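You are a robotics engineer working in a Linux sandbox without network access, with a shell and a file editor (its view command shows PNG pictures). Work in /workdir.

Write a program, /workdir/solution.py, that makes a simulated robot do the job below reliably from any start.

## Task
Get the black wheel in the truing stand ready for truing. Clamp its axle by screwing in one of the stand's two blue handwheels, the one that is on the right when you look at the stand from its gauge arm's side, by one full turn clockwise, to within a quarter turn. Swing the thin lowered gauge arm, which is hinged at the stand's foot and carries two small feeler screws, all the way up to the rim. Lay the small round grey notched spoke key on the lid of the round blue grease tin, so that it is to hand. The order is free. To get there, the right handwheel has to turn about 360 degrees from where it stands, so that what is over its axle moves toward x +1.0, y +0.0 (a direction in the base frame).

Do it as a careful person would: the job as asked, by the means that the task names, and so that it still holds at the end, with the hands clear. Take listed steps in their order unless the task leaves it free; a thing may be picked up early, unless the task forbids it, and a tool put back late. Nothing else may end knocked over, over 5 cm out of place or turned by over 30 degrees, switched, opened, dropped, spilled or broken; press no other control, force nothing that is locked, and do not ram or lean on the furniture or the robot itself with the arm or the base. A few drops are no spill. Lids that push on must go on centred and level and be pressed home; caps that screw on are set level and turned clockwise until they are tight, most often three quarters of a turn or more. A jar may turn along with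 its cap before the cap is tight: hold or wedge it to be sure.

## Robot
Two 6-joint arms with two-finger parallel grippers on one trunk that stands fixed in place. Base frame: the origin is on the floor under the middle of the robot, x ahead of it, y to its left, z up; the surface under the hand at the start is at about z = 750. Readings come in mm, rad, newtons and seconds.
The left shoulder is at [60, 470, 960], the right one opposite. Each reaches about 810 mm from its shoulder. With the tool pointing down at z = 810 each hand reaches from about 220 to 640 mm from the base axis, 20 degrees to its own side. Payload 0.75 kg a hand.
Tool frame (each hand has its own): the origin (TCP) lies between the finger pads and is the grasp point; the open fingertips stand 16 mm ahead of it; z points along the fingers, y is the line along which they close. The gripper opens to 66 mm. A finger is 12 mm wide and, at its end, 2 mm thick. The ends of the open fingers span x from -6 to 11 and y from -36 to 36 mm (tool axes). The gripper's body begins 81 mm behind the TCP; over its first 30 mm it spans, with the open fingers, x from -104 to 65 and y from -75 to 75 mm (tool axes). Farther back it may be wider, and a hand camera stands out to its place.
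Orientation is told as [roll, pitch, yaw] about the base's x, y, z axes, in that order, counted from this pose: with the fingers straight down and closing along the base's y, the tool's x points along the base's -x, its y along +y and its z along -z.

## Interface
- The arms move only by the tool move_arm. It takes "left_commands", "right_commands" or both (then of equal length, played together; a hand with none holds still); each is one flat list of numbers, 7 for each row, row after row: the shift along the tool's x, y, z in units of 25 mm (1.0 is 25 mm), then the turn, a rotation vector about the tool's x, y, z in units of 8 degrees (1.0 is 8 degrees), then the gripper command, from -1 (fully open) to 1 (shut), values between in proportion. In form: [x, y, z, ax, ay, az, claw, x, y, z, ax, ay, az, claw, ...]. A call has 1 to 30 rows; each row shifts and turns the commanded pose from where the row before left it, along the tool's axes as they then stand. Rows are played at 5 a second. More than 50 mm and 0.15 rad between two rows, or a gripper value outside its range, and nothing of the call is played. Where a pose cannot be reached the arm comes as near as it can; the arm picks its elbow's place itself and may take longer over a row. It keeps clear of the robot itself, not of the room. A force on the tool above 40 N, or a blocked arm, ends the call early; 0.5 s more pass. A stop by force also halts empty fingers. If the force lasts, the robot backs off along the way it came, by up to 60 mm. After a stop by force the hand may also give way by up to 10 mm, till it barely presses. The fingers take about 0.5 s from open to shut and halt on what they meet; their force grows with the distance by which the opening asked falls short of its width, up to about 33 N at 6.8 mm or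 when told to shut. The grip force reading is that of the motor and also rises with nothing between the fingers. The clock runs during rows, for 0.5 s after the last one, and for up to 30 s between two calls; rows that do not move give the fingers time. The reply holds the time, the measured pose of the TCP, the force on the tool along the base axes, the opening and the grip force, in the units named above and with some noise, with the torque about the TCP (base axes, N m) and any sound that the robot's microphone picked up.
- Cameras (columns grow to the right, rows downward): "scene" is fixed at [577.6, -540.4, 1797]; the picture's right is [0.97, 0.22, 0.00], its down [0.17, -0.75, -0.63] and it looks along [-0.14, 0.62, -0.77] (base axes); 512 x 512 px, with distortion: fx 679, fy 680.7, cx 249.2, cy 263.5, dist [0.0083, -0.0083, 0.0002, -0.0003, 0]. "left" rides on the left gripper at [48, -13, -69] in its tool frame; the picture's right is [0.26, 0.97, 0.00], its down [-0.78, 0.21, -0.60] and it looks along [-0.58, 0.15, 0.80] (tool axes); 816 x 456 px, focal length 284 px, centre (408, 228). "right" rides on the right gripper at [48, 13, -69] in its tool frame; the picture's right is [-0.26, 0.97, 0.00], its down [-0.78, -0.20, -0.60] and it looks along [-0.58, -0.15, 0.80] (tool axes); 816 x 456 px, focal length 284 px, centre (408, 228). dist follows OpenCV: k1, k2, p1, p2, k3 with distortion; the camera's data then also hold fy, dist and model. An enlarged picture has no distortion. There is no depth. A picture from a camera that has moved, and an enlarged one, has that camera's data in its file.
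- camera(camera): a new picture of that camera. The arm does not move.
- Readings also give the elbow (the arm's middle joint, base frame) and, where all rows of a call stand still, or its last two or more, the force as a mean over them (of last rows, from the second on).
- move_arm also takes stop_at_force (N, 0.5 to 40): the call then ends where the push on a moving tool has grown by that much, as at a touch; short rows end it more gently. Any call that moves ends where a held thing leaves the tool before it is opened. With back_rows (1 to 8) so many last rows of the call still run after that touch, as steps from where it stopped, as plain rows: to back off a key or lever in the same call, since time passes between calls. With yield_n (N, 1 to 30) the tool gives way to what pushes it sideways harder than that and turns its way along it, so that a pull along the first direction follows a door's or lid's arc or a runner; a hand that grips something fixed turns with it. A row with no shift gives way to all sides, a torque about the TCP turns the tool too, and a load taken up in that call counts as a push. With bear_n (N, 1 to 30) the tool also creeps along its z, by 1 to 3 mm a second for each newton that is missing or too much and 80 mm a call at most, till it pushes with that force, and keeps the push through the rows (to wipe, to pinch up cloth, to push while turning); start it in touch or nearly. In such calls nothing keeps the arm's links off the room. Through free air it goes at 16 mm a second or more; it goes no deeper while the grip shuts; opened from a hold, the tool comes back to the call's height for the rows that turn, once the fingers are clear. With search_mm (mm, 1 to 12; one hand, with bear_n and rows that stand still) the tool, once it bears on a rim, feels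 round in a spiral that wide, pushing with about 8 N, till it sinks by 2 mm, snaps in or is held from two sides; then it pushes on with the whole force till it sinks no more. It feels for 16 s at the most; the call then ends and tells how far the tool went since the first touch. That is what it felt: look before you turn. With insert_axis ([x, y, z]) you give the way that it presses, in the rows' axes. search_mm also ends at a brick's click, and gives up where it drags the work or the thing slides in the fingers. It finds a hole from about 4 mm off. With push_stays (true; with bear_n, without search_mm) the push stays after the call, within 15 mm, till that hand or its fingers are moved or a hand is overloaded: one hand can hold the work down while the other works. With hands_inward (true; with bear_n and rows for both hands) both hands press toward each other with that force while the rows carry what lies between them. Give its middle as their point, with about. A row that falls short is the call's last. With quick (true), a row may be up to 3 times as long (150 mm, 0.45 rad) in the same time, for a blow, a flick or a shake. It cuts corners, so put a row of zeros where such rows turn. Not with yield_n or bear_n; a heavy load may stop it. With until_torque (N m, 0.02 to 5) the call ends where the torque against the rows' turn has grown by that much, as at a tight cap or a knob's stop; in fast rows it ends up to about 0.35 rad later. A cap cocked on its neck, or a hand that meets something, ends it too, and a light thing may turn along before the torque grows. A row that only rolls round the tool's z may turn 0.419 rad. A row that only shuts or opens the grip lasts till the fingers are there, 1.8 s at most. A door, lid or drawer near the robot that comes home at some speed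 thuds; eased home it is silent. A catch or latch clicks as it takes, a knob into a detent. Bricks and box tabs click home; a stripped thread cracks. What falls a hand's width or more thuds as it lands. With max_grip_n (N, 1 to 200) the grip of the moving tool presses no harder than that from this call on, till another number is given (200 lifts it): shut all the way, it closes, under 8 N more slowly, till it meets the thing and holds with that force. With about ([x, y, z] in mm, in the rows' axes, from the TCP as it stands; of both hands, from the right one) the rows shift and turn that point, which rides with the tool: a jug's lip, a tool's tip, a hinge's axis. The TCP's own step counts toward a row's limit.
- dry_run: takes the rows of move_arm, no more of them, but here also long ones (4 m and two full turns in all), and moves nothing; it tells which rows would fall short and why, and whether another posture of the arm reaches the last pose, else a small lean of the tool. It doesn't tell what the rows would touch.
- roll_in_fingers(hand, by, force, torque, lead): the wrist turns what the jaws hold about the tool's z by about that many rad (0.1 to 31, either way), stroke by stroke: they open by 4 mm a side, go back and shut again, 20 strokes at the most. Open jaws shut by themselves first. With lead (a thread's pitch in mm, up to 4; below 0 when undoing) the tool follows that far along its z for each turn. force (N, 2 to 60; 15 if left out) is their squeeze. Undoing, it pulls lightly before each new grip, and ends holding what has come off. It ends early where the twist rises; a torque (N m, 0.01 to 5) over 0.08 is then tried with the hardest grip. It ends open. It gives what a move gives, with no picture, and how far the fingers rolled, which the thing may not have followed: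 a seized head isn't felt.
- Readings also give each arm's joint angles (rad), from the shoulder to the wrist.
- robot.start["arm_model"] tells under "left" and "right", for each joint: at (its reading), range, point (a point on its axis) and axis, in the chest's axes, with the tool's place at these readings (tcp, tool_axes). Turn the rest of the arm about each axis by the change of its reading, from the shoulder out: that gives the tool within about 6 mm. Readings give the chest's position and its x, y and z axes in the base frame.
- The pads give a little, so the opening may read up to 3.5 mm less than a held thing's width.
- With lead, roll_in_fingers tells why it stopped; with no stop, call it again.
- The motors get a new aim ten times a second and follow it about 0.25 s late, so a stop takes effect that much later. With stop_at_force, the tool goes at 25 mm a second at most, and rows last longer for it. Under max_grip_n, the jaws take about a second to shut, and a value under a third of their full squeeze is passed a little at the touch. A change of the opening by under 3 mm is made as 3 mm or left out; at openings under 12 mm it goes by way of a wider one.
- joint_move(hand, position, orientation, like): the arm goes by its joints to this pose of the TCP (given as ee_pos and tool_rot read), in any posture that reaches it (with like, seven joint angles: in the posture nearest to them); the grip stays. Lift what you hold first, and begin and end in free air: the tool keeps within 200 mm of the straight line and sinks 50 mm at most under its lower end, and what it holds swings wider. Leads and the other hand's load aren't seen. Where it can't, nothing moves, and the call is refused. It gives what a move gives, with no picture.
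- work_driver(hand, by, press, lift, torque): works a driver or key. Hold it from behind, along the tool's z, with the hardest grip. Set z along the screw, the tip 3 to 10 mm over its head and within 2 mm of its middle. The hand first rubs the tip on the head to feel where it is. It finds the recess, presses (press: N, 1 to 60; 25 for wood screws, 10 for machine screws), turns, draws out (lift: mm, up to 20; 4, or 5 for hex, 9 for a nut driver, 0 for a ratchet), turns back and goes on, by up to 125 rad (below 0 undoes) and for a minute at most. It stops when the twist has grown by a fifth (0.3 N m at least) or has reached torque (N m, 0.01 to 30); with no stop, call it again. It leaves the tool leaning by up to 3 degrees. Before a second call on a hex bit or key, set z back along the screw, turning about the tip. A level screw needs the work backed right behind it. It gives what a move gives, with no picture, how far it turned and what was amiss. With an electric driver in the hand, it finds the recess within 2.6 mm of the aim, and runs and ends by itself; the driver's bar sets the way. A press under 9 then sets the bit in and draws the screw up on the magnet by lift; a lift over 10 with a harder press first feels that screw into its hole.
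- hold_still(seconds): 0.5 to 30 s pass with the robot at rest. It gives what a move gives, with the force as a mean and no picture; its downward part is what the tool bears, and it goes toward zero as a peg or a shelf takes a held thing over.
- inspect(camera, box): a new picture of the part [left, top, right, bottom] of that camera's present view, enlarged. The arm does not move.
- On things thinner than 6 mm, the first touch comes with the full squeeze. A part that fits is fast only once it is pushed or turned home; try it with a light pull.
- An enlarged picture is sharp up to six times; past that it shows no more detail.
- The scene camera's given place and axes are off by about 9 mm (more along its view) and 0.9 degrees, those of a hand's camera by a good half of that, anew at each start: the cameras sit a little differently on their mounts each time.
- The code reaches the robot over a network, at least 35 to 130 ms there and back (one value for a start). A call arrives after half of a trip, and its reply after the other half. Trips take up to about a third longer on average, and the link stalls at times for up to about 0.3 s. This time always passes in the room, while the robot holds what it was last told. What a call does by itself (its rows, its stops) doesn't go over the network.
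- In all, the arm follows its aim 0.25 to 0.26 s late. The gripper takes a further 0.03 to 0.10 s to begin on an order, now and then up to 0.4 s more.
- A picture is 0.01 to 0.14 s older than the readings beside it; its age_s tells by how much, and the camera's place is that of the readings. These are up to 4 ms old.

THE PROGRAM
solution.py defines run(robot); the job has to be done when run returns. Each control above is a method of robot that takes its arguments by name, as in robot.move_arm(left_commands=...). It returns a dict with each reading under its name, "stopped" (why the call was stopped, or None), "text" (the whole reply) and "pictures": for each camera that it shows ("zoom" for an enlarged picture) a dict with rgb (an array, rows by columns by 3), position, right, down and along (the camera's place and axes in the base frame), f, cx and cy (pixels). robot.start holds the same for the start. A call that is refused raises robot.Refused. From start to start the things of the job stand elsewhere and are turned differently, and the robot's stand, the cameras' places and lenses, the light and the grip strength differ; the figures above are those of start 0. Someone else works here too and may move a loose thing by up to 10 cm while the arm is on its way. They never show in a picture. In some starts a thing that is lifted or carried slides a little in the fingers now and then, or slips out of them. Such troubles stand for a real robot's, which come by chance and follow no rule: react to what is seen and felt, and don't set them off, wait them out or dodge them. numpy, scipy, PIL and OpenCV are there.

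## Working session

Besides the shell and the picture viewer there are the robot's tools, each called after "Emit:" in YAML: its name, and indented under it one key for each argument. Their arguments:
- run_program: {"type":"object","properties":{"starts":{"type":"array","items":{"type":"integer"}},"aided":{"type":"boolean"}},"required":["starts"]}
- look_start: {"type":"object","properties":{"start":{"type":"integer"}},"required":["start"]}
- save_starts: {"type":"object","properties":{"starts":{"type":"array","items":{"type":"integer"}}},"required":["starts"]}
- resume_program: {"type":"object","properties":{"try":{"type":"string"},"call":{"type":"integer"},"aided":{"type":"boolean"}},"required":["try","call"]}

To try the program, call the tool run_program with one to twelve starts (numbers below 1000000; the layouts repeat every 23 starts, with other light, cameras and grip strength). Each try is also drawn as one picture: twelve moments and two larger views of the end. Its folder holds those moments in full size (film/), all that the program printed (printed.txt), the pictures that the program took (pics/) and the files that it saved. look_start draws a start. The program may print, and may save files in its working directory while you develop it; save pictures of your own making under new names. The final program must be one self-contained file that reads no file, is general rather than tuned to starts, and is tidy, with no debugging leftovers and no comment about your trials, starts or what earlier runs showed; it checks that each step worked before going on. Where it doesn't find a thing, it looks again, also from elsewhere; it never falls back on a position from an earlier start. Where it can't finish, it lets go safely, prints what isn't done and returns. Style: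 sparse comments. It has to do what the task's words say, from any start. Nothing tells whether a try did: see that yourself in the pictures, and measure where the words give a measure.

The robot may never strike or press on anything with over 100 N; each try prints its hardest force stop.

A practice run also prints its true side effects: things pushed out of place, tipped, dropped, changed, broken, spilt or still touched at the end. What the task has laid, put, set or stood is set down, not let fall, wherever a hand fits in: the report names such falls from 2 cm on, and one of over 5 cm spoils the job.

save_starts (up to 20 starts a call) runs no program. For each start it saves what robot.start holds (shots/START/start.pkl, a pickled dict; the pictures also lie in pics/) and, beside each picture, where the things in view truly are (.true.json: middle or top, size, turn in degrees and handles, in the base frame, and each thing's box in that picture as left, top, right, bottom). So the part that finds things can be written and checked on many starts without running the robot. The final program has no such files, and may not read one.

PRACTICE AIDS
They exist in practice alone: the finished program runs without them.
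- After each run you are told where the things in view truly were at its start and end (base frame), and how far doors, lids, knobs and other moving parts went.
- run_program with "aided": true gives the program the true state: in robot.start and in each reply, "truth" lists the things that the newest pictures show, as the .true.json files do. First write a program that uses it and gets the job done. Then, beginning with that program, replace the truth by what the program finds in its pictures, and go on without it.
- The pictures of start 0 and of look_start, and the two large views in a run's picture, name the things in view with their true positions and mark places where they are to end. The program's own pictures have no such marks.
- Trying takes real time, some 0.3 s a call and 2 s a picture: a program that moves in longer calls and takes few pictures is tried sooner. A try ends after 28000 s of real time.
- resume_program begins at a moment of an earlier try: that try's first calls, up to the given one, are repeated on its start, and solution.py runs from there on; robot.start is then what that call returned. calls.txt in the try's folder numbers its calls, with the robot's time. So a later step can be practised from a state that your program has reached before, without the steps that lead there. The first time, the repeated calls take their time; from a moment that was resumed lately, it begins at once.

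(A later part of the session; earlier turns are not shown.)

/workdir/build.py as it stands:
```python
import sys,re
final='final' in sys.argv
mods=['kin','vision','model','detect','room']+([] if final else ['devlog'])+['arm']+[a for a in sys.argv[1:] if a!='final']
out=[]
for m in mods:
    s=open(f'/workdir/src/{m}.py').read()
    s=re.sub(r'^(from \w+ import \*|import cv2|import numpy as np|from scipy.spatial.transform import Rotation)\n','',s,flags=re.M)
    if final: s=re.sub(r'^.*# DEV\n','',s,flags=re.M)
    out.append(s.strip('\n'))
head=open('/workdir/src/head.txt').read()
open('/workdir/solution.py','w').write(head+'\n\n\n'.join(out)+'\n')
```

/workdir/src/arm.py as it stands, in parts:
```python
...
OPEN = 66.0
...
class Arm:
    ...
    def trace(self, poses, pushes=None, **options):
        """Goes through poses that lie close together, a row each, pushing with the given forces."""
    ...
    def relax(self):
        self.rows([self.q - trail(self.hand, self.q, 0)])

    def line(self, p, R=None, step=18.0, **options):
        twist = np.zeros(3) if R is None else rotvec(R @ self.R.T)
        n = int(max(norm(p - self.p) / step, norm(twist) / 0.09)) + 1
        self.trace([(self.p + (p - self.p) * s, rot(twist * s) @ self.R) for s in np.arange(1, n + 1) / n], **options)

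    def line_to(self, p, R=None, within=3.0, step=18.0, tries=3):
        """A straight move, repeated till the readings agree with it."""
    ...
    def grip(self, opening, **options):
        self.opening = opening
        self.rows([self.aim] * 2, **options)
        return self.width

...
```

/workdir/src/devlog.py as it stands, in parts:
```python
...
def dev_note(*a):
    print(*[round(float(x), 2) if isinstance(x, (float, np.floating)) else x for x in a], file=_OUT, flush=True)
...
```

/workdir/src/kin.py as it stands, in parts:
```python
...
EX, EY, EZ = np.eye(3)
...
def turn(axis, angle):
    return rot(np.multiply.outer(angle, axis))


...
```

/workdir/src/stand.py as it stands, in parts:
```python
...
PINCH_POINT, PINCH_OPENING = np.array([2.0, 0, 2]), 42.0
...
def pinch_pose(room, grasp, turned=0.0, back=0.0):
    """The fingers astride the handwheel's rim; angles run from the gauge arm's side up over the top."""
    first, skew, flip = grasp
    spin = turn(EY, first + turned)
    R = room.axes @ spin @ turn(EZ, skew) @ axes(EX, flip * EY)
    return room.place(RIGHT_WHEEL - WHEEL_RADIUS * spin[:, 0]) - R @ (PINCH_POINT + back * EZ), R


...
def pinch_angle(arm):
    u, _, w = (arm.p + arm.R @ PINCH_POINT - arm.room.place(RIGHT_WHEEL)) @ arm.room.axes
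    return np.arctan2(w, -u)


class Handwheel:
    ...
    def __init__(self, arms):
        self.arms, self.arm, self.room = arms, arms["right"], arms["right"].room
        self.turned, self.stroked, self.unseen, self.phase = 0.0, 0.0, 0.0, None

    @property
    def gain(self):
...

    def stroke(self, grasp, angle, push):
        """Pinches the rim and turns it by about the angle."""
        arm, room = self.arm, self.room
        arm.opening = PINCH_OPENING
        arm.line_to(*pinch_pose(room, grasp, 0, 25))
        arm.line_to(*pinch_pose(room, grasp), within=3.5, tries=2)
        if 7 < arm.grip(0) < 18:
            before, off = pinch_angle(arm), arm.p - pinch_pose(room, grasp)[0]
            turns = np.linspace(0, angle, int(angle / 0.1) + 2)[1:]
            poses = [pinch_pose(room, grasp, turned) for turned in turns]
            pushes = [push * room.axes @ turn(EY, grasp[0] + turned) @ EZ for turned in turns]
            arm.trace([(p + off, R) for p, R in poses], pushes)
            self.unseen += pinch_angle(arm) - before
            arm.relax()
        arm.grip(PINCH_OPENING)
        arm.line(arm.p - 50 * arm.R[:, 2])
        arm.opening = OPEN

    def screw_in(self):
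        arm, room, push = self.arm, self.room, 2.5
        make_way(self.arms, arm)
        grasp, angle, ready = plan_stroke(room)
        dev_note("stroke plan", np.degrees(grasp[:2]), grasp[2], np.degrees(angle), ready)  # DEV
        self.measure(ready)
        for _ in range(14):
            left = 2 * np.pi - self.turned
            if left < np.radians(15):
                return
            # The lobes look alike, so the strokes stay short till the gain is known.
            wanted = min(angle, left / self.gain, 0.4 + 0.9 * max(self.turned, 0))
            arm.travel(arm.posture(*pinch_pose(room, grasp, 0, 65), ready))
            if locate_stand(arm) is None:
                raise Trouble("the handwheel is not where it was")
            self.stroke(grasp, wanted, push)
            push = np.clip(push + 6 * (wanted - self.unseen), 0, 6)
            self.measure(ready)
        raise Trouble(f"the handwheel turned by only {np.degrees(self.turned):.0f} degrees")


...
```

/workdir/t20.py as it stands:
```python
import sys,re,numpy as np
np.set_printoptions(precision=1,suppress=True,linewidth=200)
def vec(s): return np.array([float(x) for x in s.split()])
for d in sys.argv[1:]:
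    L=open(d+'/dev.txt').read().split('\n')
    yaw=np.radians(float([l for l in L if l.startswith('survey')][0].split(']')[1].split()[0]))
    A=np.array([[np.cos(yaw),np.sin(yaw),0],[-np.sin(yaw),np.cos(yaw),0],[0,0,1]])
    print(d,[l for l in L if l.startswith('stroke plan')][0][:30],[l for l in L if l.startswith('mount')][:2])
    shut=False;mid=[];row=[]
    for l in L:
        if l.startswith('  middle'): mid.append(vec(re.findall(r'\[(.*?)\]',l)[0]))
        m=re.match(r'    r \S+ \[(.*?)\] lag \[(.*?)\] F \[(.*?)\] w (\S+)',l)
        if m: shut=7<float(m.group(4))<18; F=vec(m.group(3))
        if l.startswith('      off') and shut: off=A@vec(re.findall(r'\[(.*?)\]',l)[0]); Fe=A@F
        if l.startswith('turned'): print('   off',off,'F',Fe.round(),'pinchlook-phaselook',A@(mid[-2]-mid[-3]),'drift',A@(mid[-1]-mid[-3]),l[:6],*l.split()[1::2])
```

```bash
cd /workdir && cp -r src src_bak2 && python3 t20.py runs/023_start* runs/020_start*
```

```text
runs/023_start1 stroke plan [-30.   0.] 1 62.0 ['mount [-4.2  2.6 -6. ] 0.89', 'mount [0.1 1.6 3.1] 0.93']
   off [-1.1  2.9 -5.7] F [ -2.   2. -13.] pinchlook-phaselook [ 1.4 -0.5 -4.1] drift [ 1.5 -0.4  0.2] turned 12.18 13.8 14.21 -2.03
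   off [-3.3  5.3  0.6] F [ -2.   4. -11.] pinchlook-phaselook [ 2.4 -1.3 -1.7] drift [1.  0.4 0.3] turned 52.06 53.6 34.35 7.15
   off [-7.5 11.8 -1.2] F [-23. -14. -10.] pinchlook-phaselook [ 3.  -1.4 -2.5] drift [ 1.2 -0.7 -0.8] turned 114.77 116.3 56.05 4.12
   off [-5.6 11.2  2.8] F [-18. -13.  -9.] pinchlook-phaselook [ 2.4 -0.5 -1.2] drift [0.9 0.1 0.7] turned 182.2 184.1 61.65 1.08
   off [-6.2 11.2  3.3] F [-20. -14.  -9.] pinchlook-phaselook [ 2.6 -0.  -2.9] drift [1.6 0.3 0.4] turned 249.84 250.7 62.06 0.5
   off [-6.9 11.4  2. ] F [-20. -14. -10.] pinchlook-phaselook [ 3.  -0.2 -3.2] drift [ 2.7 -0.  -0.3] turned 314.1 315.8 59.48 -0.2
   off [-5.3  8.  -2. ] F [ -5.   4. -13.] pinchlook-phaselook [ 2.3 -0.3 -1.9] drift [ 1.9  0.3 -0.6] turned 358.28 359.5 37.93 3.11
runs/023_start15 stroke plan [25.  0.] 1 62.0 [ ['mount [-2.1  0.6  1.4] 0.92', 'mount [-1.1  5.7  2.5] 0.75']
   off [ 0.9 -3.9 -6.5] F [ -8. -12. -22.] pinchlook-phaselook [-5.2 -4.7  5.2] drift [-1.1  1.2  0.6] turned 20.28 20.7 15.96 4.32
   off [ 1.6 -2.2 -9.6] F [-13.  -9. -26.] pinchlook-phaselook [-4.9 -4.9  3.8] drift [-2.8 -0.   0.6] turned 56.86 58.2 35.4 -2.24
   off [  4.1  -1.2 -10.1] F [-18.  -8. -25.] pinchlook-phaselook [-5.2 -4.1  4.5] drift [-0.7  0.6  0.9] turned 120.36 120.9 70.35 -11.69
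   off [  2.5  -0.3 -12.2] F [-22.  -9. -32.] pinchlook-phaselook [-4.3 -4.5  2.8] drift [-1.3  0.2  0. ] turned 179.18 180.1 68.17 -8.74
   off [  1.2  -0.9 -12.9] F [ 1. -1.  0.] pinchlook-phaselook [-4.6 -4.2  3.5] drift [-0.6  0.1  0.5] turned 235.79 236.4 70.23 -10.18
   off [  1.3  -0.3 -10.4] F [-20. -10. -28.] pinchlook-phaselook [-4.7 -4.   3.6] drift [ 0.6  0.6 -0.1] turned 288.78 289.4 64.29 -5.89
   off [ 1.1 -0.7 -9.6] F [-20.  -8. -29.] pinchlook-phaselook [-5.5 -3.9  3.5] drift [-0.5  1.6 -0.4] turned 340.54 341.4 64.06 -5.83
   off [ 0.1 -4.6 -6.9] F [ -7. -11. -21.] pinchlook-phaselook [-5.9 -4.9  3.7] drift [-2.1 -0.2  0.5] turned 357.61 359.2 13.52 5.1
runs/023_start18 stroke plan [20.  0.] -1 62.0  ['mount [  5.7   1.5 -13.4] 0.93', 'mount [-2.7 -1.8 12.9] 0.95']
   off [ 1.9 -1.9  0.6] F [ -1. -10. -14.] pinchlook-phaselook [-3.6 -2.4  4.1] drift [-1.  -1.3  0.2] turned 19.46 20.2 25.8 -6.35
   off [ 2.7 -3.8 -0.3] F [ -7. -13. -16.] pinchlook-phaselook [-3.  -0.7  3.9] drift [-0.9 -0.2  0.9] turned 55.48 56.7 46.64 -5.18
   off [ 3.2 -3.4 -5.7] F [-13. -11. -23.] pinchlook-phaselook [ 0.  -0.1  2.8] drift [-1.6 -0.  -0.9] turned 113.75 114.6 68.71 1.08
   off [ 3.6 -5.  -1. ] F [-10. -11. -16.] pinchlook-phaselook [-3.2  0.3  5. ] drift [-0.6  0.6  0. ] turned 167.43 168.8 70.55 -5.48
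   off [ 1.8 -3.9 -4.7] F [-12. -12. -21.] pinchlook-phaselook [0.4 0.6 2.5] drift [-0.5  0.6  0.6] turned 224.28 225.5 65.12 3.72
   off [ 1.6 -4.4 -2.4] F [-13. -13. -18.] pinchlook-phaselook [0.4 0.4 2. ] drift [-0.8  0.5 -0.6] turned 279.35 280.7 65.73 0.64
   off [ 2.  -4.6 -1. ] F [-12. -14. -16.] pinchlook-phaselook [-0.1  0.4  3.1] drift [0.6 0.5 0. ] turned 333.93 335.1 66.87 -0.9
   off [ 0.8 -2.6 -1. ] F [ -5. -12. -13.] pinchlook-phaselook [-0.7  0.1  3.1] drift [ 0.1  0.3 -0.2] turned 358.6 359.6 31.63 -1.51
runs/023_start28 stroke plan [30.  0.] 1 62.0 [ ['mount [ 2.2  0.1 -5.9] 0.92', 'mount [-0.4 -0.7  4.9] 0.91']
   off [-2.9  2.6  1.1] F [-13.  -4. -10.] pinchlook-phaselook [  0.6 -10.6   2.5] drift [ 0.9 -7.9 -5.3] turned 27.88 23.4 20.45 7.43
   off [-2.8  5.5  6.5] F [-13.  -1.  -2.] pinchlook-phaselook [ 2.3 -4.   6.2] drift [4.7 1.5 4. ] turned 74.52 75.8 45.21 -5.41
   off [-1.3  6.9  2.9] F [-13.   2.  -5.] pinchlook-phaselook [ 0.2 -5.5  1.7] drift [ 0.2 -4.7  0.4] turned 153.23 152.1 60.31 12.73
   off [-2.6  6.5  4.9] F [-16.   2.  -4.] pinchlook-phaselook [ 1.5 -1.2  1.3] drift [ 0.9 -0.2  0.2] turned 224.58 224.0 60.07 0.69
   off [-0.5  6.8  2.1] F [-13.   2.  -8.] pinchlook-phaselook [-0.3 -0.4  2.3] drift [ 1.1  2.  -1. ] turned 300.85 299.1 62.04 3.09
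   off [-0.3  6.   4.9] F [-11.   2.  -4.] pinchlook-phaselook [-0.3 -2.5  2.6] drift [-0.4 -1.5  1. ] turned 362.8 362.0 52.11 -0.1
runs/023_start6 stroke plan [-30.   0.] 1 62.0 ['mount [-0.5 -6.9 -3.7] 0.88', 'mount [ 13.    2.9 -19. ] 0.93']
   off [-0.1  2.6 -2.5] F [  2.   2. -13.] pinchlook-phaselook [-0.7 -5.8 -5.4] drift [ 1.2 -0.8 -1.4] turned 21.47 21.7 19.42 2.05
   off [-2.3  6.7 -6.4] F [ -0.   5. -13.] pinchlook-phaselook [ 0.8 -6.5 -1.1] drift [-0.4  0.1  1.3] turned 65.19 64.8 31.09 11.31
   off [-4.2 13.1 -3.9] F [-20.  -6. -11.] pinchlook-phaselook [-1.8 -4.8 -5.3] drift [-0.3 -1.  -0.6] turned 130.34 130.0 55.09 -0.16
   off [-3.7 12.9 -5.8] F [-18.  -6. -13.] pinchlook-phaselook [ 1.4 -4.9 -2.3] drift [-0.8 -0.2 -0.3] turned 194.85 194.3 48.98 6.52
   off [-4.  12.6 -1.7] F [-21.  -8. -13.] pinchlook-phaselook [-0.2 -3.  -6.2] drift [-0.1 -0.5  0.1] turned 261.2 260.7 57.27 -3.52
   off [-3.1 12.9 -4.6] F [-20.  -7. -14.] pinchlook-phaselook [ 1.1 -3.3 -3.5] drift [0.3 0.5 0. ] turned 325.93 325.1 52.01 2.05
   off [-0.2  3.1  1.1] F [  5.   2. -14.] pinchlook-phaselook [-0.3 -3.  -4.4] drift [-0.7  0.2  0.2] turned 360.45 359.8 30.39 -2.32
runs/023_start7 stroke plan [-40.   6.] 1 62.0 ['mount [-4.4  0.7 -4.1] 0.87', 'mount [-3.8  0.   4.5] 0.93']
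   off [-1.4  1.7 -3.4] F [ 16.  17. -10.] pinchlook-phaselook [ 5.1 -5.  -3.6] drift [ 1.5 -1.2  0. ] turned 24.31 23.3 19.25 5.06
   off [-2.9  5.  -7.8] F [ -3.   2. -14.] pinchlook-phaselook [-0.7 -4.1 -4.9] drift [0.1 0.3 0.8] turned 52.63 52.8 31.42 -6.42
   off [-5.   8.8 -0.8] F [-26. -18. -10.] pinchlook-phaselook [ 3.9 -4.3 -1.5] drift [ 3.8 -0.8 -1.2] turned 117.68 116.8 57.79 5.82
   off [-5.5  8.   9.9] F [-24. -18.  -5.] pinchlook-phaselook [ 0.4 -2.6 -7.9] drift [ 2.6 -0.2 -2.2] turned 192.67 191.1 73.12 -3.05
   off [-6.8  8.3  4.9] F [-27. -18.  -6.] pinchlook-phaselook [ 1.7 -2.5 -4.6] drift [4.4 0.7 1. ] turned 258.18 256.8 63.57 -1.42
   off [-8.2 12.5 -0.1] F [-30. -18.  -9.] pinchlook-phaselook [-0.4 -2.9 -8.8] drift [6.9 0.3 0.7] turned 302.61 301.4 56.17 -14.41
   off [-5.1  7.5  6.2] F [-26. -18.  -4.] pinchlook-phaselook [-2.1 -4.3 -5.5] drift [ 2.4 -1.3 -1.2] turned 366.33 364.9 62.38 1.09
runs/020_start0 stroke plan [-30.   0.] 1 62.0 ['mount [-10.5   1.8   2.9] 0.89', 'mount [ 2.4 -7.6 -3.7] 0.95']
   off [-2.   4.3  1. ] F [-21. -16. -10.] pinchlook-phaselook [ 2.  -3.6 -2.5] drift [ 1.8 -1.4 -2.4] turned 59.82 61.38 -1.56
   off [-1.7  3.8  0.9] F [-24. -16.  -9.] pinchlook-phaselook [ 0.6 -1.5 -1.5] drift [ 0.3 -0.2 -0.6] turned 121.76 63.46 -1.51
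   off [-2.6  4.1  0.3] F [-24. -16. -10.] pinchlook-phaselook [ 0.3 -0.7 -1.9] drift [-0.  -0.1 -0.3] turned 182.0 61.44 -1.2
   off [-3.7  4.2  6.1] F [-25. -17.  -8.] pinchlook-phaselook [ 0.8 -0.4 -1.3] drift [2.1 0.3 0.8] turned 245.26 65.87 -2.61
   off [-3.6  4.   2.3] F [-21. -16.  -9.] pinchlook-phaselook [ 2.7 -1.6 -0.2] drift [ 1.   0.7 -0.4] turned 308.22 59.65 3.31
   off [-1.2  3.1 -0.2] F [-21. -16.  -7.] pinchlook-phaselook [ 0.8 -1.4 -0.5] drift [-0.2 -0.8  1. ] turned 360.03 52.01 -0.2
runs/020_start5 stroke plan [30.  0.] 1 62.0 [ ['mount [-1.7  4.1  6.5] 0.88', 'mount [-2.3 -3.5  0. ] 0.88']
   off [-3.   6.6  4. ] F [-15.   1.  -5.] pinchlook-phaselook [ 0.4 -6.9  2.5] drift [ 0.6 -4.   0.4] turned 72.68 57.97 14.7
   off [-2.7  7.2  1.2] F [-16.   0. -11.] pinchlook-phaselook [ 2.  -2.6  1.3] drift [-0.1  0.1 -0.3] turned 152.37 60.24 19.45
   off [-5.5  7.1  4.6] F [-16.   1.  -5.] pinchlook-phaselook [ 0.9 -3.   2.7] drift [ 0.4  1.1 -0.6] turned 217.83 54.06 11.4
   off [-4.5  6.8  4.6] F [-13.   0.  -4.] pinchlook-phaselook [-0.5 -3.2  3.5] drift [ 1.1 -0.4  1.4] turned 282.8 54.78 10.19
   off [-3.3  7.4  3.5] F [-14.   0.  -6.] pinchlook-phaselook [ 2.3 -3.6  0.6] drift [ 3.7 -0.7  1. ] turned 359.26 57.33 19.12
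```

```bash
cd /workdir && sed -n 1,90p runs/023_start7/dev.txt | cut -c1-190
```

```text
    l 0.0 [ 300.4  470.  1157.8] lag 0 F [ 0. -0. -0.] w 66.0  
TRUE right handwheel -360.0
TRUE gauge arm 30.2
TRUE round spoke key [302.0, 87.0, 753.0]
TRUE blue grease tin [406.0, 292.0, 786.0]
mount [-4.4  0.7 -4.1] 0.87
    r 0.0 [ 300.5 -469.6 1158.1] lag 0 F [-0. -0.  0.] w 66.0  
mount [-3.8  0.   4.5] 0.93
survey [ 667.    50.3 1098.4] -0.06 0.74
stroke plan [-40.   6.] 1 62.0 [ 0.8  1.   1.2  0.5 -1.5 -0.5]
route 1 [190.8  74.5]
    r 4.8 [ 326.9 -464.3 1148.9] lag [-0. -2.  1. -2.  5.  6.] F [ 0. -1.  7.] w 66.0  
    r 8.2 [ 603.2 -301.4 1076. ] lag [-2.  2. -3. -9. 19. 16.] F [2. 0. 7.] w 66.0  
    r 9.5 [ 629.6 -231.1 1068.8] lag [-2.  3. -1. -4. 15.  4.] F [3. 1. 7.] w 66.0  
    r 10.9 [ 620.1 -185.3 1064.7] lag [-3.  3. -1.  4. 16.  4.] F [4. 2. 7.] w 66.0  
  arrived [ 0.3  0.7  1.6  4.7 12.7  1.9] [ 0.1 -0.4 -3.7]
view 1 stand
stand fit [-1.9 -6.9 -2.2] [-0.   0.1 -1.5] 0.64 0.32 2 gauge 30.2 0.0 0.0
  middle [ 665.1   43.3 1096.2] tilt [ 0.  -0.1  1.5]
view 2 phase
phase 14.18 [40. 65. 67. 68. 69. 66. 46. 33. 26. 23. 23. 30.]
route 3 [ 69.  127.5  87.4  45.9]
    r 20.5 [ 586.1 -100.  1022.6] lag [ 4.  4. 20. -1. -2.  1.] F [-14. -13.   6.] w 66.0  
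  arrived [ 0.6  2.3  4.9  1.2  0.6 -1.2] [-0.4 -0.  -3.4]
view 3 stand
stand fit [ 5.1 -5.  -3.6] [-0.   0.6 -1. ] 0.6 0.31 2 gauge 30.2 0.0 0.0
  middle [ 670.2   38.3 1092.6] tilt [ 0.  -0.7  2.5]
    r 23.3 [ 624.2 -103.5 1045.6] lag [-1.  9. 12.  0.  0.  4.] F [-18. -14.   6.] w 42.0  
      off [ 2.1 -1.4 -2.5] [-0.1  0.1 -0. ]
    r 24.0 [ 623.9 -102.7 1045.7] lag [-4. 58. -7. -1.  5.  6.] F [ 19.  16. -10.] w 42.0  
      off [ 1.8 -0.6 -2.4] [-0.2  0.2  0.1]
    r 24.8 [ 621.9 -102.1 1048.8] lag [-5. 52. -1. -3. 10.  6.] F [ 20.  17. -10.] w 42.0  
      off [-0.2 -0.   0.7] [-0.2  0.2  0.2]
    r 25.7 [ 641.8 -101.4 1060.4] lag [ 3.  6. 17.  4. -4.  0.] F [-20. -16.   5.] w 42.0  
      off [ 0.7 -1.2 -3.8] [-0.2  0.5 -0.3]
    r 26.5 [ 642.5 -100.2 1065. ] lag [ 1. 56.  9.  3.  4. -4.] F [-1.  0. -8.] w 42.0  
      off [1.4 0.  0.8] [-0.1  0.1  0.1]
    r 27.6 [ 642.1  -99.7 1066.1] lag [ 2. 56.  7.  2.  4. -3.] F [-5. -3. -2.] w 11.2  
TRUE right handwheel -359.7
TRUE gauge arm 30.3
    r 29.2 [ 634.5  -98.6 1075.7] lag [ 1. 64.  0.  7. -5. -2.] F [ 16.  17. -10.] w 10.8  
TRUE right handwheel -336.9
      off [-1.4  1.7 -3.4] [-0.1  0.1 -0.1]
    r 29.9 [ 634.4  -98.6 1075.8] lag [ 0. 25.  6.  3.  2. -2.] F [-2. -1. -0.] w 10.8  
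TRUE right handwheel -336.7
TRUE gauge arm 30.4
    r 31.1 [ 634.6  -98.8 1075.8] lag [ 0. 25.  6.  5.  2. -2.] F [-3. -2. -2.] w 41.8  
    r 32.4 [ 587.2 -103.4 1060.3] lag [-6. 46.  2. -1. 11. -0.] F [14. 15. -5.] w 41.8  
      off [ 0.3 -0.3 -1. ] [-0.3  0.2  0.4]
route 3 [29.3 71.  63.8 68.7]
    r 37.2 [ 623.2 -197.  1059.1] lag [ 5.  5. 17. 11.  2. -4.] F [-14.  -5.   2.] w 65.8  
  arrived [ 1.6  2.7  1.9  8.5  5.1 -6.4] [ 0.  -0.1 -3.5]
view 4 stand
stand fit [-3.6  3.7  3.6] [-0.1 -0.4  1.1] 0.64 0.32 2 gauge 30.2 0.0 0.0
  middle [ 666.6   42.1 1096.2] tilt [ 0.1 -0.3  1.5]
view 5 phase
phase 41.3 [62. 47. 32. 25. 26. 27. 32. 50. 69. 70. 70. 70.]
turned 24.31 true 23.3 moved 19.25 error 5.06
route 3 [ 65.8 146.6  68.9  45.9]
    r 46.8 [ 589.1 -102.9 1021.9] lag [ 0.  5. 19.  0. -2.  7.] F [-15. -14.   6.] w 65.8  
  arrived [-2.5  3.5  4.4  2.2  1.1  5.3] [ 1.1 -1.7 -4.1]
view 6 stand
stand fit [-0.7 -4.1 -4.8] [ 0.4  0.5 -1.2] 0.66 0.3 1 gauge 30.2 0.0 0.0
  middle [ 665.9   38.  1091.3] tilt [-0.3 -0.8  2.7]
    r 48.8 [ 617.1 -102.3 1045. ] lag [ 2.  5. 21. -1. -4.  1.] F [-16. -15.   6.] w 41.8  
      off [-0.7  0.1 -1.9] [-0.3  0.1 -0.1]
    r 49.8 [ 636.3 -100.8 1060.8] lag [ 4.  8. 17.  7. -8.  4.] F [-20. -16.   5.] w 41.8  
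      off [-0.5 -0.2 -2.2] [ 0.2  0.2 -0. ]
    r 51.0 [ 636.9  -99.5 1060.9] lag [ 3.  9. 14. -1. -2.  1.] F [-14. -10.   5.] w 13.0  
TRUE right handwheel -336.3
    r 53.4 [ 627.1  -95.8 1079.7] lag [13. 67. 26. -0. -4.  1.] F [ -3.   2. -14.] w 13.0  
TRUE right handwheel -308.1
TRUE gauge arm 30.5
      off [-2.9  5.  -7.8] [-0.7  0.4  0.5]
    r 54.2 [ 627.2  -95.7 1080.3] lag [ 0. 26.  3.  7.  0. -2.] F [6. 4. 1.] w 13.0  
TRUE right handwheel -307.2
    r 56.2 [ 627.3  -95.8 1080.3] lag [-0. 26.  4.  5.  0. -0.] F [-2. -2.  0.] w 41.9  
TRUE gauge arm 30.6
    r 57.3 [ 577.8 -101.6 1083.7] lag [-2. 47. -4. 14.  5. -9.] F [15. 15. -1.] w 41.9  
      off [-0.  -0.1 -1. ] [-0.   0.4  0. ]
route 3 [29.9 54.3 61.  78.5]
    r 60.3 [ 550.3 -104.1  991.9] lag [ 2. 43.  1. -4. -4.  5.] F [12. 12. -6.] w 65.9  
    r 61.3 [ 566.8 -128.6  994.3] lag [ 4. 44. -1. 14.  5. -2.] F [14. 11. -5.] w 65.9  
    r 63.8 [ 619.1 -197.9 1062.3] lag [ 1. 41. 12.  1.  9.  3.] F [ 5.  3. -6.] w 65.9  
  arrived [-1.6 -1.8 -3.2 -1.3  6.4  0.9] [ 0.5 -0.9  1.3]
view 7 stand
stand fit [0.8 4.4 5.7] [ 0.4 -0.1 -1. ] 0.63 0.34 2 gauge 30.2 0.0 0.0
  middle [ 666.7   42.4 1097. ] tilt [-0.4  0.1  1. ]
view 8 phase
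phase 12.98 [57. 67. 68. 69. 69. 66. 47. 29. 28. 26. 33. 35.]
```

```bash
cd /workdir && python3 - <<'EOF'
import re
s=open('src/stand.py').read()
old=s[s.index("    def stroke(self, grasp, angle, push):"):s.index("    def screw_in(self):")]
new='''    def stroke(self, grasp, angle):
        """Pinches the rim and turns it by about the angle, and learns how to follow the rim better."""
        arm, room = self.arm, self.room
        arm.opening = PINCH_OPENING
        arm.line_to(*pinch_pose(room, grasp, 0, 25))
        arm.line_to(*pinch_pose(room, grasp), within=3.5, tries=2)
        if 7 < arm.grip(0) < 18:
            before, off = pinch_angle(arm), arm.p - pinch_pose(room, grasp)[0]
            poses, pushes = [], []
            for turned in np.linspace(0, angle, int(angle / 0.1) + 2)[1:]:
                p, R = pinch_pose(room, grasp, turned)
                onward = room.axes @ turn(EY, grasp[0] + turned) @ EZ
                poses.append((p + off + turned * self.stray, R))
                pushes.append(self.push * onward)
            arm.trace(poses, pushes)
            self.unseen += pinch_angle(arm) - before
            if not arm.stopped:
                miss = arm.p - poses[-1][0]
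                self.stray = np.clip(self.stray + 0.8 * (miss - onward * (miss @ onward)) / max(angle, 0.6), -20, 20)
                self.push = np.clip(self.push + 6 * (angle - self.unseen), 0, 6)
                dev_note("stray", self.stray @ room.axes, "push", self.push)  # DEV
            arm.relax()
        arm.grip(PINCH_OPENING)
        arm.line(arm.p - 50 * arm.R[:, 2])
        arm.opening = OPEN

'''
s=s.replace(old,new)
s=s.replace("        arm, room, push = self.arm, self.room, 2.5\n","        arm, room = self.arm, self.room\n")
s=s.replace("""            self.stroke(grasp, wanted, push)
            push = np.clip(push + 6 * (wanted - self.unseen), 0, 6)
""","""            self.stroke(grasp, wanted)
""")
s=s.replace("""        self.turned, self.stroked, self.unseen, self.phase = 0.0, 0.0, 0.0, None
""","""        self.turned, self.stroked, self.unseen, self.phase = 0.0, 0.0, 0.0, None
        self.push, self.stray = 2.5, np.zeros(3)
""")
open('src/stand.py','w').write(s)
EOF
python3 build.py stand key main; ls runs/023_start7; cat runs/023_start7/printed.txt | tail -5
```

```text
calls.txt
dev.txt
film
film.png
joints.pkl
pics
printed.txt
solution.py
v01_stand.jpg
v01_stand.pkl
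v02_phase.jpg
v02_phase.pkl
v03_stand.jpg
v03_stand.pkl
v04_stand.jpg
v04_stand.pkl
v05_phase.jpg
v05_phase.pkl
v06_stand.jpg
v06_stand.pkl
v07_stand.jpg
v07_stand.pkl
v08_phase.jpg
v08_phase.pkl
v09_stand.jpg
v09_stand.pkl
v10_stand.jpg
v10_stand.pkl
v11_phase.jpg
v11_phase.pkl
v12_stand.jpg
v12_stand.pkl
v13_stand.jpg
v13_stand.pkl
v14_phase.jpg
v14_phase.pkl
v15_stand.jpg
v15_stand.pkl
v16_stand.jpg
v16_stand.pkl
v17_phase.jpg
v17_phase.pkl
v18_stand.jpg
v18_stand.pkl
v19_stand.jpg
v19_stand.pkl
v20_phase.jpg
v20_phase.pkl
v21_stand.jpg
v21_stand.pkl
v22_stand.jpg
v22_stand.pkl
v23_phase.jpg
v23_phase.pkl
v24_tin.jpg
v24_tin.pkl
v25_stand.jpg
v25_stand.pkl
v26_stand.jpg
v26_stand.pkl
v27_stand.jpg
v27_stand.pkl
v28_stand.jpg
v28_stand.pkl
v29_tin.jpg
v29_tin.pkl
v30_key.jpg
v30_key.pkl
v31_key.jpg
v31_key.pkl
v32_key.jpg
v32_key.pkl
v33_key.jpg
v33_key.pkl
v34_key.jpg
v34_key.pkl
v35_key.jpg
v35_key.pkl
v36_key.jpg
v36_key.pkl
v37_tin.jpg
v37_tin.pkl
v38_tin.jpg
v38_tin.pkl
v39_key.jpg
v39_key.pkl
v40_stand.jpg
v40_stand.pkl
Done: the axle is clamped, the gauge arm is up and the spoke key lies on the tin.
```

Emit:
run_program:
  starts: [7,15,2,3,4,8]
  aided: true

```text
start 7: the program ran to its end; ended at 320 s after 167 calls; force stops 0; side effects: none; picture: runs/024_start7/film.png
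truly, at the start (base frame, mm): right handwheel middle [656.0, -83.0, 1092.0], turned to -360.0 degrees (shut 2160.0, open -3240.0); gauge arm middle [512.0, 76.0, 856.0], turned to 30.2 degrees (shut 0.0, open 32.0); round spoke key middle [302.0, 87.0, 753.0], turned 87.0 degrees; blue grease tin middle [406.0, 292.0, 786.0], turned 127.0 degrees; left feeler screw middle [395.0, 113.0, 914.0], turned to 0.0 degrees (shut 2160.0, open -1440.0); left handwheel middle [656.0, 210.0, 1106.0], turned to 0.0 degrees (shut 540.0, open -5400.0)
truly, at the end (base frame, mm): right handwheel middle [670.0, -77.0, 1092.0], turned to -14.8 degrees (shut 2160.0, open -3240.0); gauge arm middle [545.0, 71.0, 919.0], turned to -0.8 degrees (shut 0.0, open 32.0); round spoke key middle [411.0, 292.0, 825.0], turned 117.0 degrees; blue grease tin middle [406.0, 292.0, 786.0], turned 127.0 degrees; left feeler screw middle [473.0, 103.0, 1029.0], turned to 0.0 degrees (shut 2160.0, open -1440.0); left handwheel middle [657.0, 213.0, 1106.0], turned to -0.0 degrees (shut 540.0, open -5400.0)
truly, parts that move: right handwheel turns from 2160 (shut) to -3240 (open) degrees: -360 at the start, -360 to -14.8 on the way, -14.8 at the end; gauge arm turns from 0 (shut) to 32 (open) degrees: 30.2 at the start, -0.8 to 31.9 on the way, -0.8 at the end; left feeler screw turns from 2160 (shut) to -1440 (open) degrees: 0 at the start, 0 to 0 on the way, 0 at the end; left handwheel turns from 540 (shut) to -5400 (open) degrees: 0 at the start, 0 to 0 on the way, -0 at the end; right axle cup slides from 12 (shut) to -18 (open) mm: -2 at the start, -2 to -0.1 on the way, -0.1 at the end; wheel hub turns from 0 (shut) to 4 (open) degrees: -0.2 at the start, -0.2 to -0.2 on the way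, -0.2 at the end; spare bronze wheel axle turns from 0 (shut) to 360 (open) degrees: 0.1 at the start, 0.1 to 0.1 on the way, 0.1 at the end; hub flanges turns from 0 (shut) to 4 (open) degrees: -0.2 at the start, -0.3 to -0.2 on the way, -0.2 at the end
Done: the axle is clamped, the gauge arm is up and the spoke key lies on the tin.

start 15: the program ran to its end; ended at 310 s after 153 calls; force stops 0; side effects: none; picture: runs/024_start15/film.png
truly, at the start (base frame, mm): right handwheel middle [406.0, -593.0, 1092.0], turned to -360.0 degrees (shut 2160.0, open -3240.0); gauge arm middle [416.0, -379.0, 856.0], turned to 30.2 degrees (shut 0.0, open 32.0); round spoke key middle [372.0, -310.0, 753.0], turned 157.0 degrees; blue grease tin middle [554.0, -107.0, 786.0], turned -121.0 degrees; spoke nipple middle [379.0, -376.0, 1186.0], turned to -270.0 degrees (shut 720.0, open -900.0); spoke nipple middle [372.0, -362.0, 1146.0], turned to -20.0 degrees (shut 720.0, open -900.0); spoke nipple middle [397.0, -392.0, 1222.0], turned to -60.0 degrees (shut 720.0, open -900.0); spoke nipple middle [366.0, -359.0, 1103.0], turned to -75.0 degrees (shut 720.0, open -900.0); black bicycle wheel middle [504.0, -494.0, 1098.0], turned 44.0 degrees; wheel hub middle [504.0, -494.0, 1098.0], turned to 0.4 degrees (shut 0.0, open 4.0); black bicycle wheel axle middle [504.0, -494.0, 1098.0], turned to 0.8 degrees (shut 0.0, open 360.0); hub flanges middle [504.0, -494.0, 1098.0], turned to -0.3 degrees (shut 0.0, open 4.0); right feeler screw middle [293.0, -337.0, 910.0], turned to -0.0 degrees (shut 2160.0, open -1440.0); right axle cup middle [448.0, -551.0, 1095.0], slid to -2.0 (shut 12.0, open -18.0); left feeler screw middle [359.0,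 -270.0, 914.0], turned to 0.0 degrees (shut 2160.0, open -1440.0); left axle cup middle [560.0, -439.0, 1102.0], slid to 0.0 (shut 3.0, open -30.0)
truly, at the end (base frame, mm): right handwheel middle [408.0, -593.0, 1092.0], turned to 3.9 degrees (shut 2160.0, open -3240.0); gauge arm middle [432.0, -400.0, 918.0], turned to -0.4 degrees (shut 0.0, open 32.0); round spoke key middle [555.0, -111.0, 825.0], turned -112.0 degrees; blue grease tin middle [554.0, -107.0, 786.0], turned -121.0 degrees; spoke nipple middle [380.0, -378.0, 1189.0], turned to -270.0 degrees (shut 720.0, open -900.0); spoke nipple middle [373.0, -363.0, 1149.0], turned to -20.0 degrees (shut 720.0, open -900.0); spoke nipple middle [399.0, -394.0, 1225.0], turned to -60.0 degrees (shut 720.0, open -900.0); spoke nipple middle [367.0, -359.0, 1106.0], turned to -75.0 degrees (shut 720.0, open -900.0); right feeler screw middle [340.0, -392.0, 1023.0], turned to -0.0 degrees (shut 2160.0, open -1440.0); left feeler screw middle [406.0, -325.0, 1028.0], turned to 0.0 degrees (shut 2160.0, open -1440.0); black bicycle wheel middle [505.0, -495.0, 1098.0], turned 67.0 degrees; wheel hub middle [505.0, -495.0, 1098.0], turned to 0.4 degrees (shut 0.0, open 4.0); black bicycle wheel axle middle [505.0, -495.0, 1098.0], turned to 1.6 degrees (shut 0.0, open 360.0); hub flanges middle [505.0, -495.0, 1098.0], turned to -0.3 degrees (shut 0.0, open 4.0); right axle cup middle [450.0, -550.0, 1095.0], slid to 0.0 (shut 12.0, open -18.0); left axle cup middle [560.0, -439.0, 1102.0], slid to 0.0 (shut 3.0, open -30.0)
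truly, parts that move: right handwheel turns from 2160 (shut) to -3240 (open) degrees: -360 at the start, -360.5 to 3.9 on the way, 3.9 at the end; gauge arm turns from 0 (shut) to 32 (open) degrees: 30.2 at the start, -0.4 to 31.6 on the way, -0.4 at the end; spoke nipple turns from 720 (shut) to -900 (open) degrees: -270 at the start, -270 to -270 on the way, -270 at the end; spoke nipple turns from 720 (shut) to -900 (open) degrees: -20 at the start, -20 to -20 on the way, -20 at the end; spoke nipple turns from 720 (shut) to -900 (open) degrees: -60 at the start, -60 to -60 on the way, -60 at the end; spoke nipple turns from 720 (shut) to -900 (open) degrees: -75 at the start, -75 to -75 on the way, -75 at the end; wheel hub turns from 0 (shut) to 4 (open) degrees: 0.4 at the start, 0.4 to 0.4 on the way, 0.4 at the end; black bicycle wheel axle turns from 0 (shut) to 360 (open) degrees: 0.8 at the start, 0.7 to 1.6 on the way, 1.6 at the end
trouble: the right arm was stopped: out of reach
Done: the axle is clamped, the gauge arm is up and the spoke key lies on the tin.

start 2: the program ran to its end; ended at 339 s after 171 calls; force stops 0; side effects: none; picture: runs/024_start2/film.png
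truly, at the start (base frame, mm): right handwheel middle [606.0, -83.0, 1092.0], turned to -360.0 degrees (shut 2160.0, open -3240.0); gauge arm middle [462.0, 76.0, 856.0], turned to 30.2 degrees (shut 0.0, open 32.0); round spoke key middle [388.0, 189.0, 753.0], turned -98.0 degrees; blue grease tin middle [390.0, 364.0, 786.0], turned 56.0 degrees; left handwheel middle [606.0, 210.0, 1106.0], turned to 0.0 degrees (shut 540.0, open -5400.0); left feeler screw middle [345.0, 113.0, 914.0], turned to 0.0 degrees (shut 2160.0, open -1440.0)
truly, at the end (base frame, mm): right handwheel middle [611.0, -80.0, 1092.0], turned to -3.3 degrees (shut 2160.0, open -3240.0); gauge arm middle [491.0, 72.0, 919.0], turned to -0.9 degrees (shut 0.0, open 32.0); round spoke key middle [395.0, 361.0, 825.0], turned -23.0 degrees; blue grease tin middle [390.0, 364.0, 786.0], turned 56.0 degrees; left handwheel middle [606.0, 211.0, 1106.0], turned to -0.0 degrees (shut 540.0, open -5400.0); left feeler screw middle [420.0, 105.0, 1029.0], turned to 0.0 degrees (shut 2160.0, open -1440.0); spoke nipple middle [421.0, 55.0, 1144.0], turned to -20.0 degrees (shut 720.0, open -900.0); spoke nipple middle [415.0, 54.0, 1101.0], turned to -75.0 degrees (shut 720.0, open -900.0); spoke nipple middle [419.0, 59.0, 1058.0], turned to -220.0 degrees (shut 720.0, open -900.0); spoke nipple middle [436.0, 51.0, 1185.0], turned to -270.0 degrees (shut 720.0, open -900.0)
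truly, parts that move: right handwheel turns from 2160 (shut) to -3240 (open) degrees: -360 at the start, -360 to -3.3 on the way, -3.3 at the end; gauge arm turns from 0 (shut) to 32 (open) degrees: 30.2 at the start, -1 to 31.9 on the way, -0.9 at the end; left handwheel turns from 540 (shut) to -5400 (open) degrees: 0 at the start, 0 to 0 on the way, -0 at the end; left feeler screw turns from 2160 (shut) to -1440 (open) degrees: 0 at the start, 0 to 0 on the way, 0 at the end; spare bronze wheel axle turns from 0 (shut) to 360 (open) degrees: 0.1 at the start, 0.1 to 0.1 on the way, 0.1 at the end; hub flanges turns from 0 (shut) to 4 (open) degrees: -0.2 at the start, -0.3 to -0.2 on the way, -0.3 at the end; wheel hub turns from 0 (shut) to 4 (open) degrees: -0.2 at the start, -0.2 to 0.4 on the way, 0.4 at the end; right axle cup slides from 12 (shut) to -18 (open) mm: -2 at the start, -2 to -0 on the way, -0 at the end
Done: the axle is clamped, the gauge arm is up and the spoke key lies on the tin.

start 3: the program ran to its end; ended at 372 s after 193 calls; force stops 0; side effects: none; picture: runs/024_start3/film.png
truly, at the start (base frame, mm): right handwheel middle [656.0, -233.0, 1092.0], turned to -360.0 degrees (shut 2160.0, open -3240.0); gauge arm middle [512.0, -74.0, 856.0], turned to 30.2 degrees (shut 0.0, open 32.0); round spoke key middle [291.0, -60.0, 753.0], turned 170.0 degrees; blue grease tin middle [346.0, 164.0, 786.0], turned -23.0 degrees; right feeler screw middle [395.0, -131.0, 910.0], turned to -0.0 degrees (shut 2160.0, open -1440.0); thick timber block middle [340.0, 700.0, 795.0], turned -87.0 degrees; 20 inch knobbly tyre middle [554.0, 705.0, 876.0], turned -60.0 degrees
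truly, at the end (base frame, mm): right handwheel middle [661.0, -231.0, 1092.0], turned to -3.1 degrees (shut 2160.0, open -3240.0); gauge arm middle [541.0, -79.0, 920.0], turned to -1.4 degrees (shut 0.0, open 32.0); round spoke key middle [349.0, 166.0, 825.0], turned -100.0 degrees; blue grease tin middle [346.0, 164.0, 786.0], turned -23.0 degrees; right feeler screw middle [473.0, -140.0, 1026.0], turned to -0.0 degrees (shut 2160.0, open -1440.0); thick timber block middle [340.0, 700.0, 795.0], turned -87.0 degrees
truly, parts that move: right handwheel turns from 2160 (shut) to -3240 (open) degrees: -360 at the start, -360 to -3.1 on the way, -3.1 at the end; gauge arm turns from 0 (shut) to 32 (open) degrees: 30.2 at the start, -1.4 to 32 on the way, -1.4 at the end; right feeler screw turns from 2160 (shut) to -1440 (open) degrees: -0 at the start, -0 to -0 on the way, -0 at the end; right axle cup slides from 12 (shut) to -18 (open) mm: -2 at the start, -2 to -0 on the way, -0 at the end; spare bronze wheel axle turns from 0 (shut) to 360 (open) degrees: 0.1 at the start, 0.1 to 0.1 on the way, 0.1 at the end; hub flanges turns from 0 (shut) to 4 (open) degrees: -0.2 at the start, -0.2 to -0.2 on the way, -0.2 at the end; wheel hub turns from 0 (shut) to 4 (open) degrees: -0.2 at the start, -0.2 to 0.4 on the way, 0.4 at the end; hub flanges turns from 0 (shut) to 4 (open) degrees: -0.3 at the start, -0.3 to -0.3 on the way, -0.3 at the end
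trouble: the spoke key is not in the fingers
Done: the axle is clamped, the gauge arm is up and the spoke key lies on the tin.

start 4: the program ran to its end; ended at 313 s after 169 calls; force stops 0; side effects: none; picture: runs/024_start4/film.png
truly, at the start (base frame, mm): right handwheel middle [656.0, -133.0, 1092.0], turned to -360.0 degrees (shut 2160.0, open -3240.0); gauge arm middle [512.0, 26.0, 856.0], turned to 30.2 degrees (shut 0.0, open 32.0); round spoke key middle [272.0, 208.0, 753.0], turned 126.0 degrees; blue grease tin middle [434.0, 253.0, 786.0], turned 85.0 degrees
truly, at the end (base frame, mm): right handwheel middle [659.0, -130.0, 1092.0], turned to -4.7 degrees (shut 2160.0, open -3240.0); gauge arm middle [540.0, 23.0, 919.0], turned to -1.3 degrees (shut 0.0, open 32.0); round spoke key middle [442.0, 256.0, 825.0], turned 84.0 degrees; blue grease tin middle [434.0, 253.0, 786.0], turned 85.0 degrees
truly, parts that move: right handwheel turns from 2160 (shut) to -3240 (open) degrees: -360 at the start, -360 to -4.7 on the way, -4.7 at the end; gauge arm turns from 0 (shut) to 32 (open) degrees: 30.2 at the start, -1.3 to 32 on the way, -1.3 at the end; right axle cup slides from 12 (shut) to -18 (open) mm: -2 at the start, -2 to -0 on the way, -0 at the end; hub flanges turns from 0 (shut) to 4 (open) degrees: -0.2 at the start, -0.2 to -0.2 on the way, -0.2 at the end; wheel hub turns from 0 (shut) to 4 (open) degrees: -0.2 at the start, -0.2 to -0.2 on the way, -0.2 at the end; spare bronze wheel axle turns from 0 (shut) to 360 (open) degrees: 0.1 at the start, 0.1 to 0.1 on the way, 0.1 at the end; hub flanges turns from 0 (shut) to 4 (open) degrees: -0.3 at the start, -0.3 to -0.3 on the way, -0.3 at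 the end; black bicycle wheel axle turns from 0 (shut) to 360 (open) degrees: 0.8 at the start, 0.5 to 0.8 on the way, 0.7 at the end
Done: the axle is clamped, the gauge arm is up and the spoke key lies on the tin.

start 8: the program ran to its end; ended at 308 s after 164 calls; force stops 0; side effects: none; picture: runs/024_start8/film.png
truly, at the start (base frame, mm): right handwheel middle [656.0, -233.0, 1092.0], turned to -360.0 degrees (shut 2160.0, open -3240.0); gauge arm middle [512.0, -74.0, 856.0], turned to 30.2 degrees (shut 0.0, open 32.0); round spoke key middle [272.0, -74.0, 753.0], turned 155.0 degrees; blue grease tin middle [337.0, 150.0, 786.0], turned -140.0 degrees; thick timber block middle [340.0, 700.0, 795.0], turned -87.0 degrees; right feeler screw middle [395.0, -131.0, 910.0], turned to -0.0 degrees (shut 2160.0, open -1440.0); 20 inch knobbly tyre middle [554.0, 705.0, 876.0], turned -60.0 degrees
truly, at the end (base frame, mm): right handwheel middle [665.0, -231.0, 1092.0], turned to -1.5 degrees (shut 2160.0, open -3240.0); gauge arm middle [544.0, -81.0, 921.0], turned to -2.3 degrees (shut 0.0, open 32.0); round spoke key middle [336.0, 147.0, 825.0], turned 125.0 degrees; blue grease tin middle [337.0, 150.0, 786.0], turned -140.0 degrees; thick timber block middle [340.0, 700.0, 795.0], turned -87.0 degrees; 20 inch knobbly tyre middle [554.0, 705.0, 876.0], turned -60.0 degrees
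truly, parts that move: right handwheel turns from 2160 (shut) to -3240 (open) degrees: -360 at the start, -360 to -1.5 on the way, -1.5 at the end; gauge arm turns from 0 (shut) to 32 (open) degrees: 30.2 at the start, -2.3 to 31.7 on the way, -2.3 at the end; right feeler screw turns from 2160 (shut) to -1440 (open) degrees: -0 at the start, -0 to -0 on the way, -0 at the end; spare bronze wheel axle turns from 0 (shut) to 360 (open) degrees: 0.1 at the start, 0.1 to 0.1 on the way, 0.1 at the end; wheel hub turns from 0 (shut) to 4 (open) degrees: -0.2 at the start, -0.2 to -0.2 on the way, -0.2 at the end; hub flanges turns from 0 (shut) to 4 (open) degrees: -0.2 at the start, -0.2 to -0.2 on the way, -0.2 at the end; black bicycle wheel axle turns from 0 (shut) to 360 (open) degrees: 0.8 at the start, 0.3 to 1 on the way, 1 at the end; wheel hub turns from 0 (shut) to 4 (open) degrees: 0.4 at the start, 0.4 to 0.4 on the way, 0.4 at the end
trouble: the spoke key is not where it was
Done: the axle is clamped, the gauge arm is up and the spoke key lies on the tin.
```

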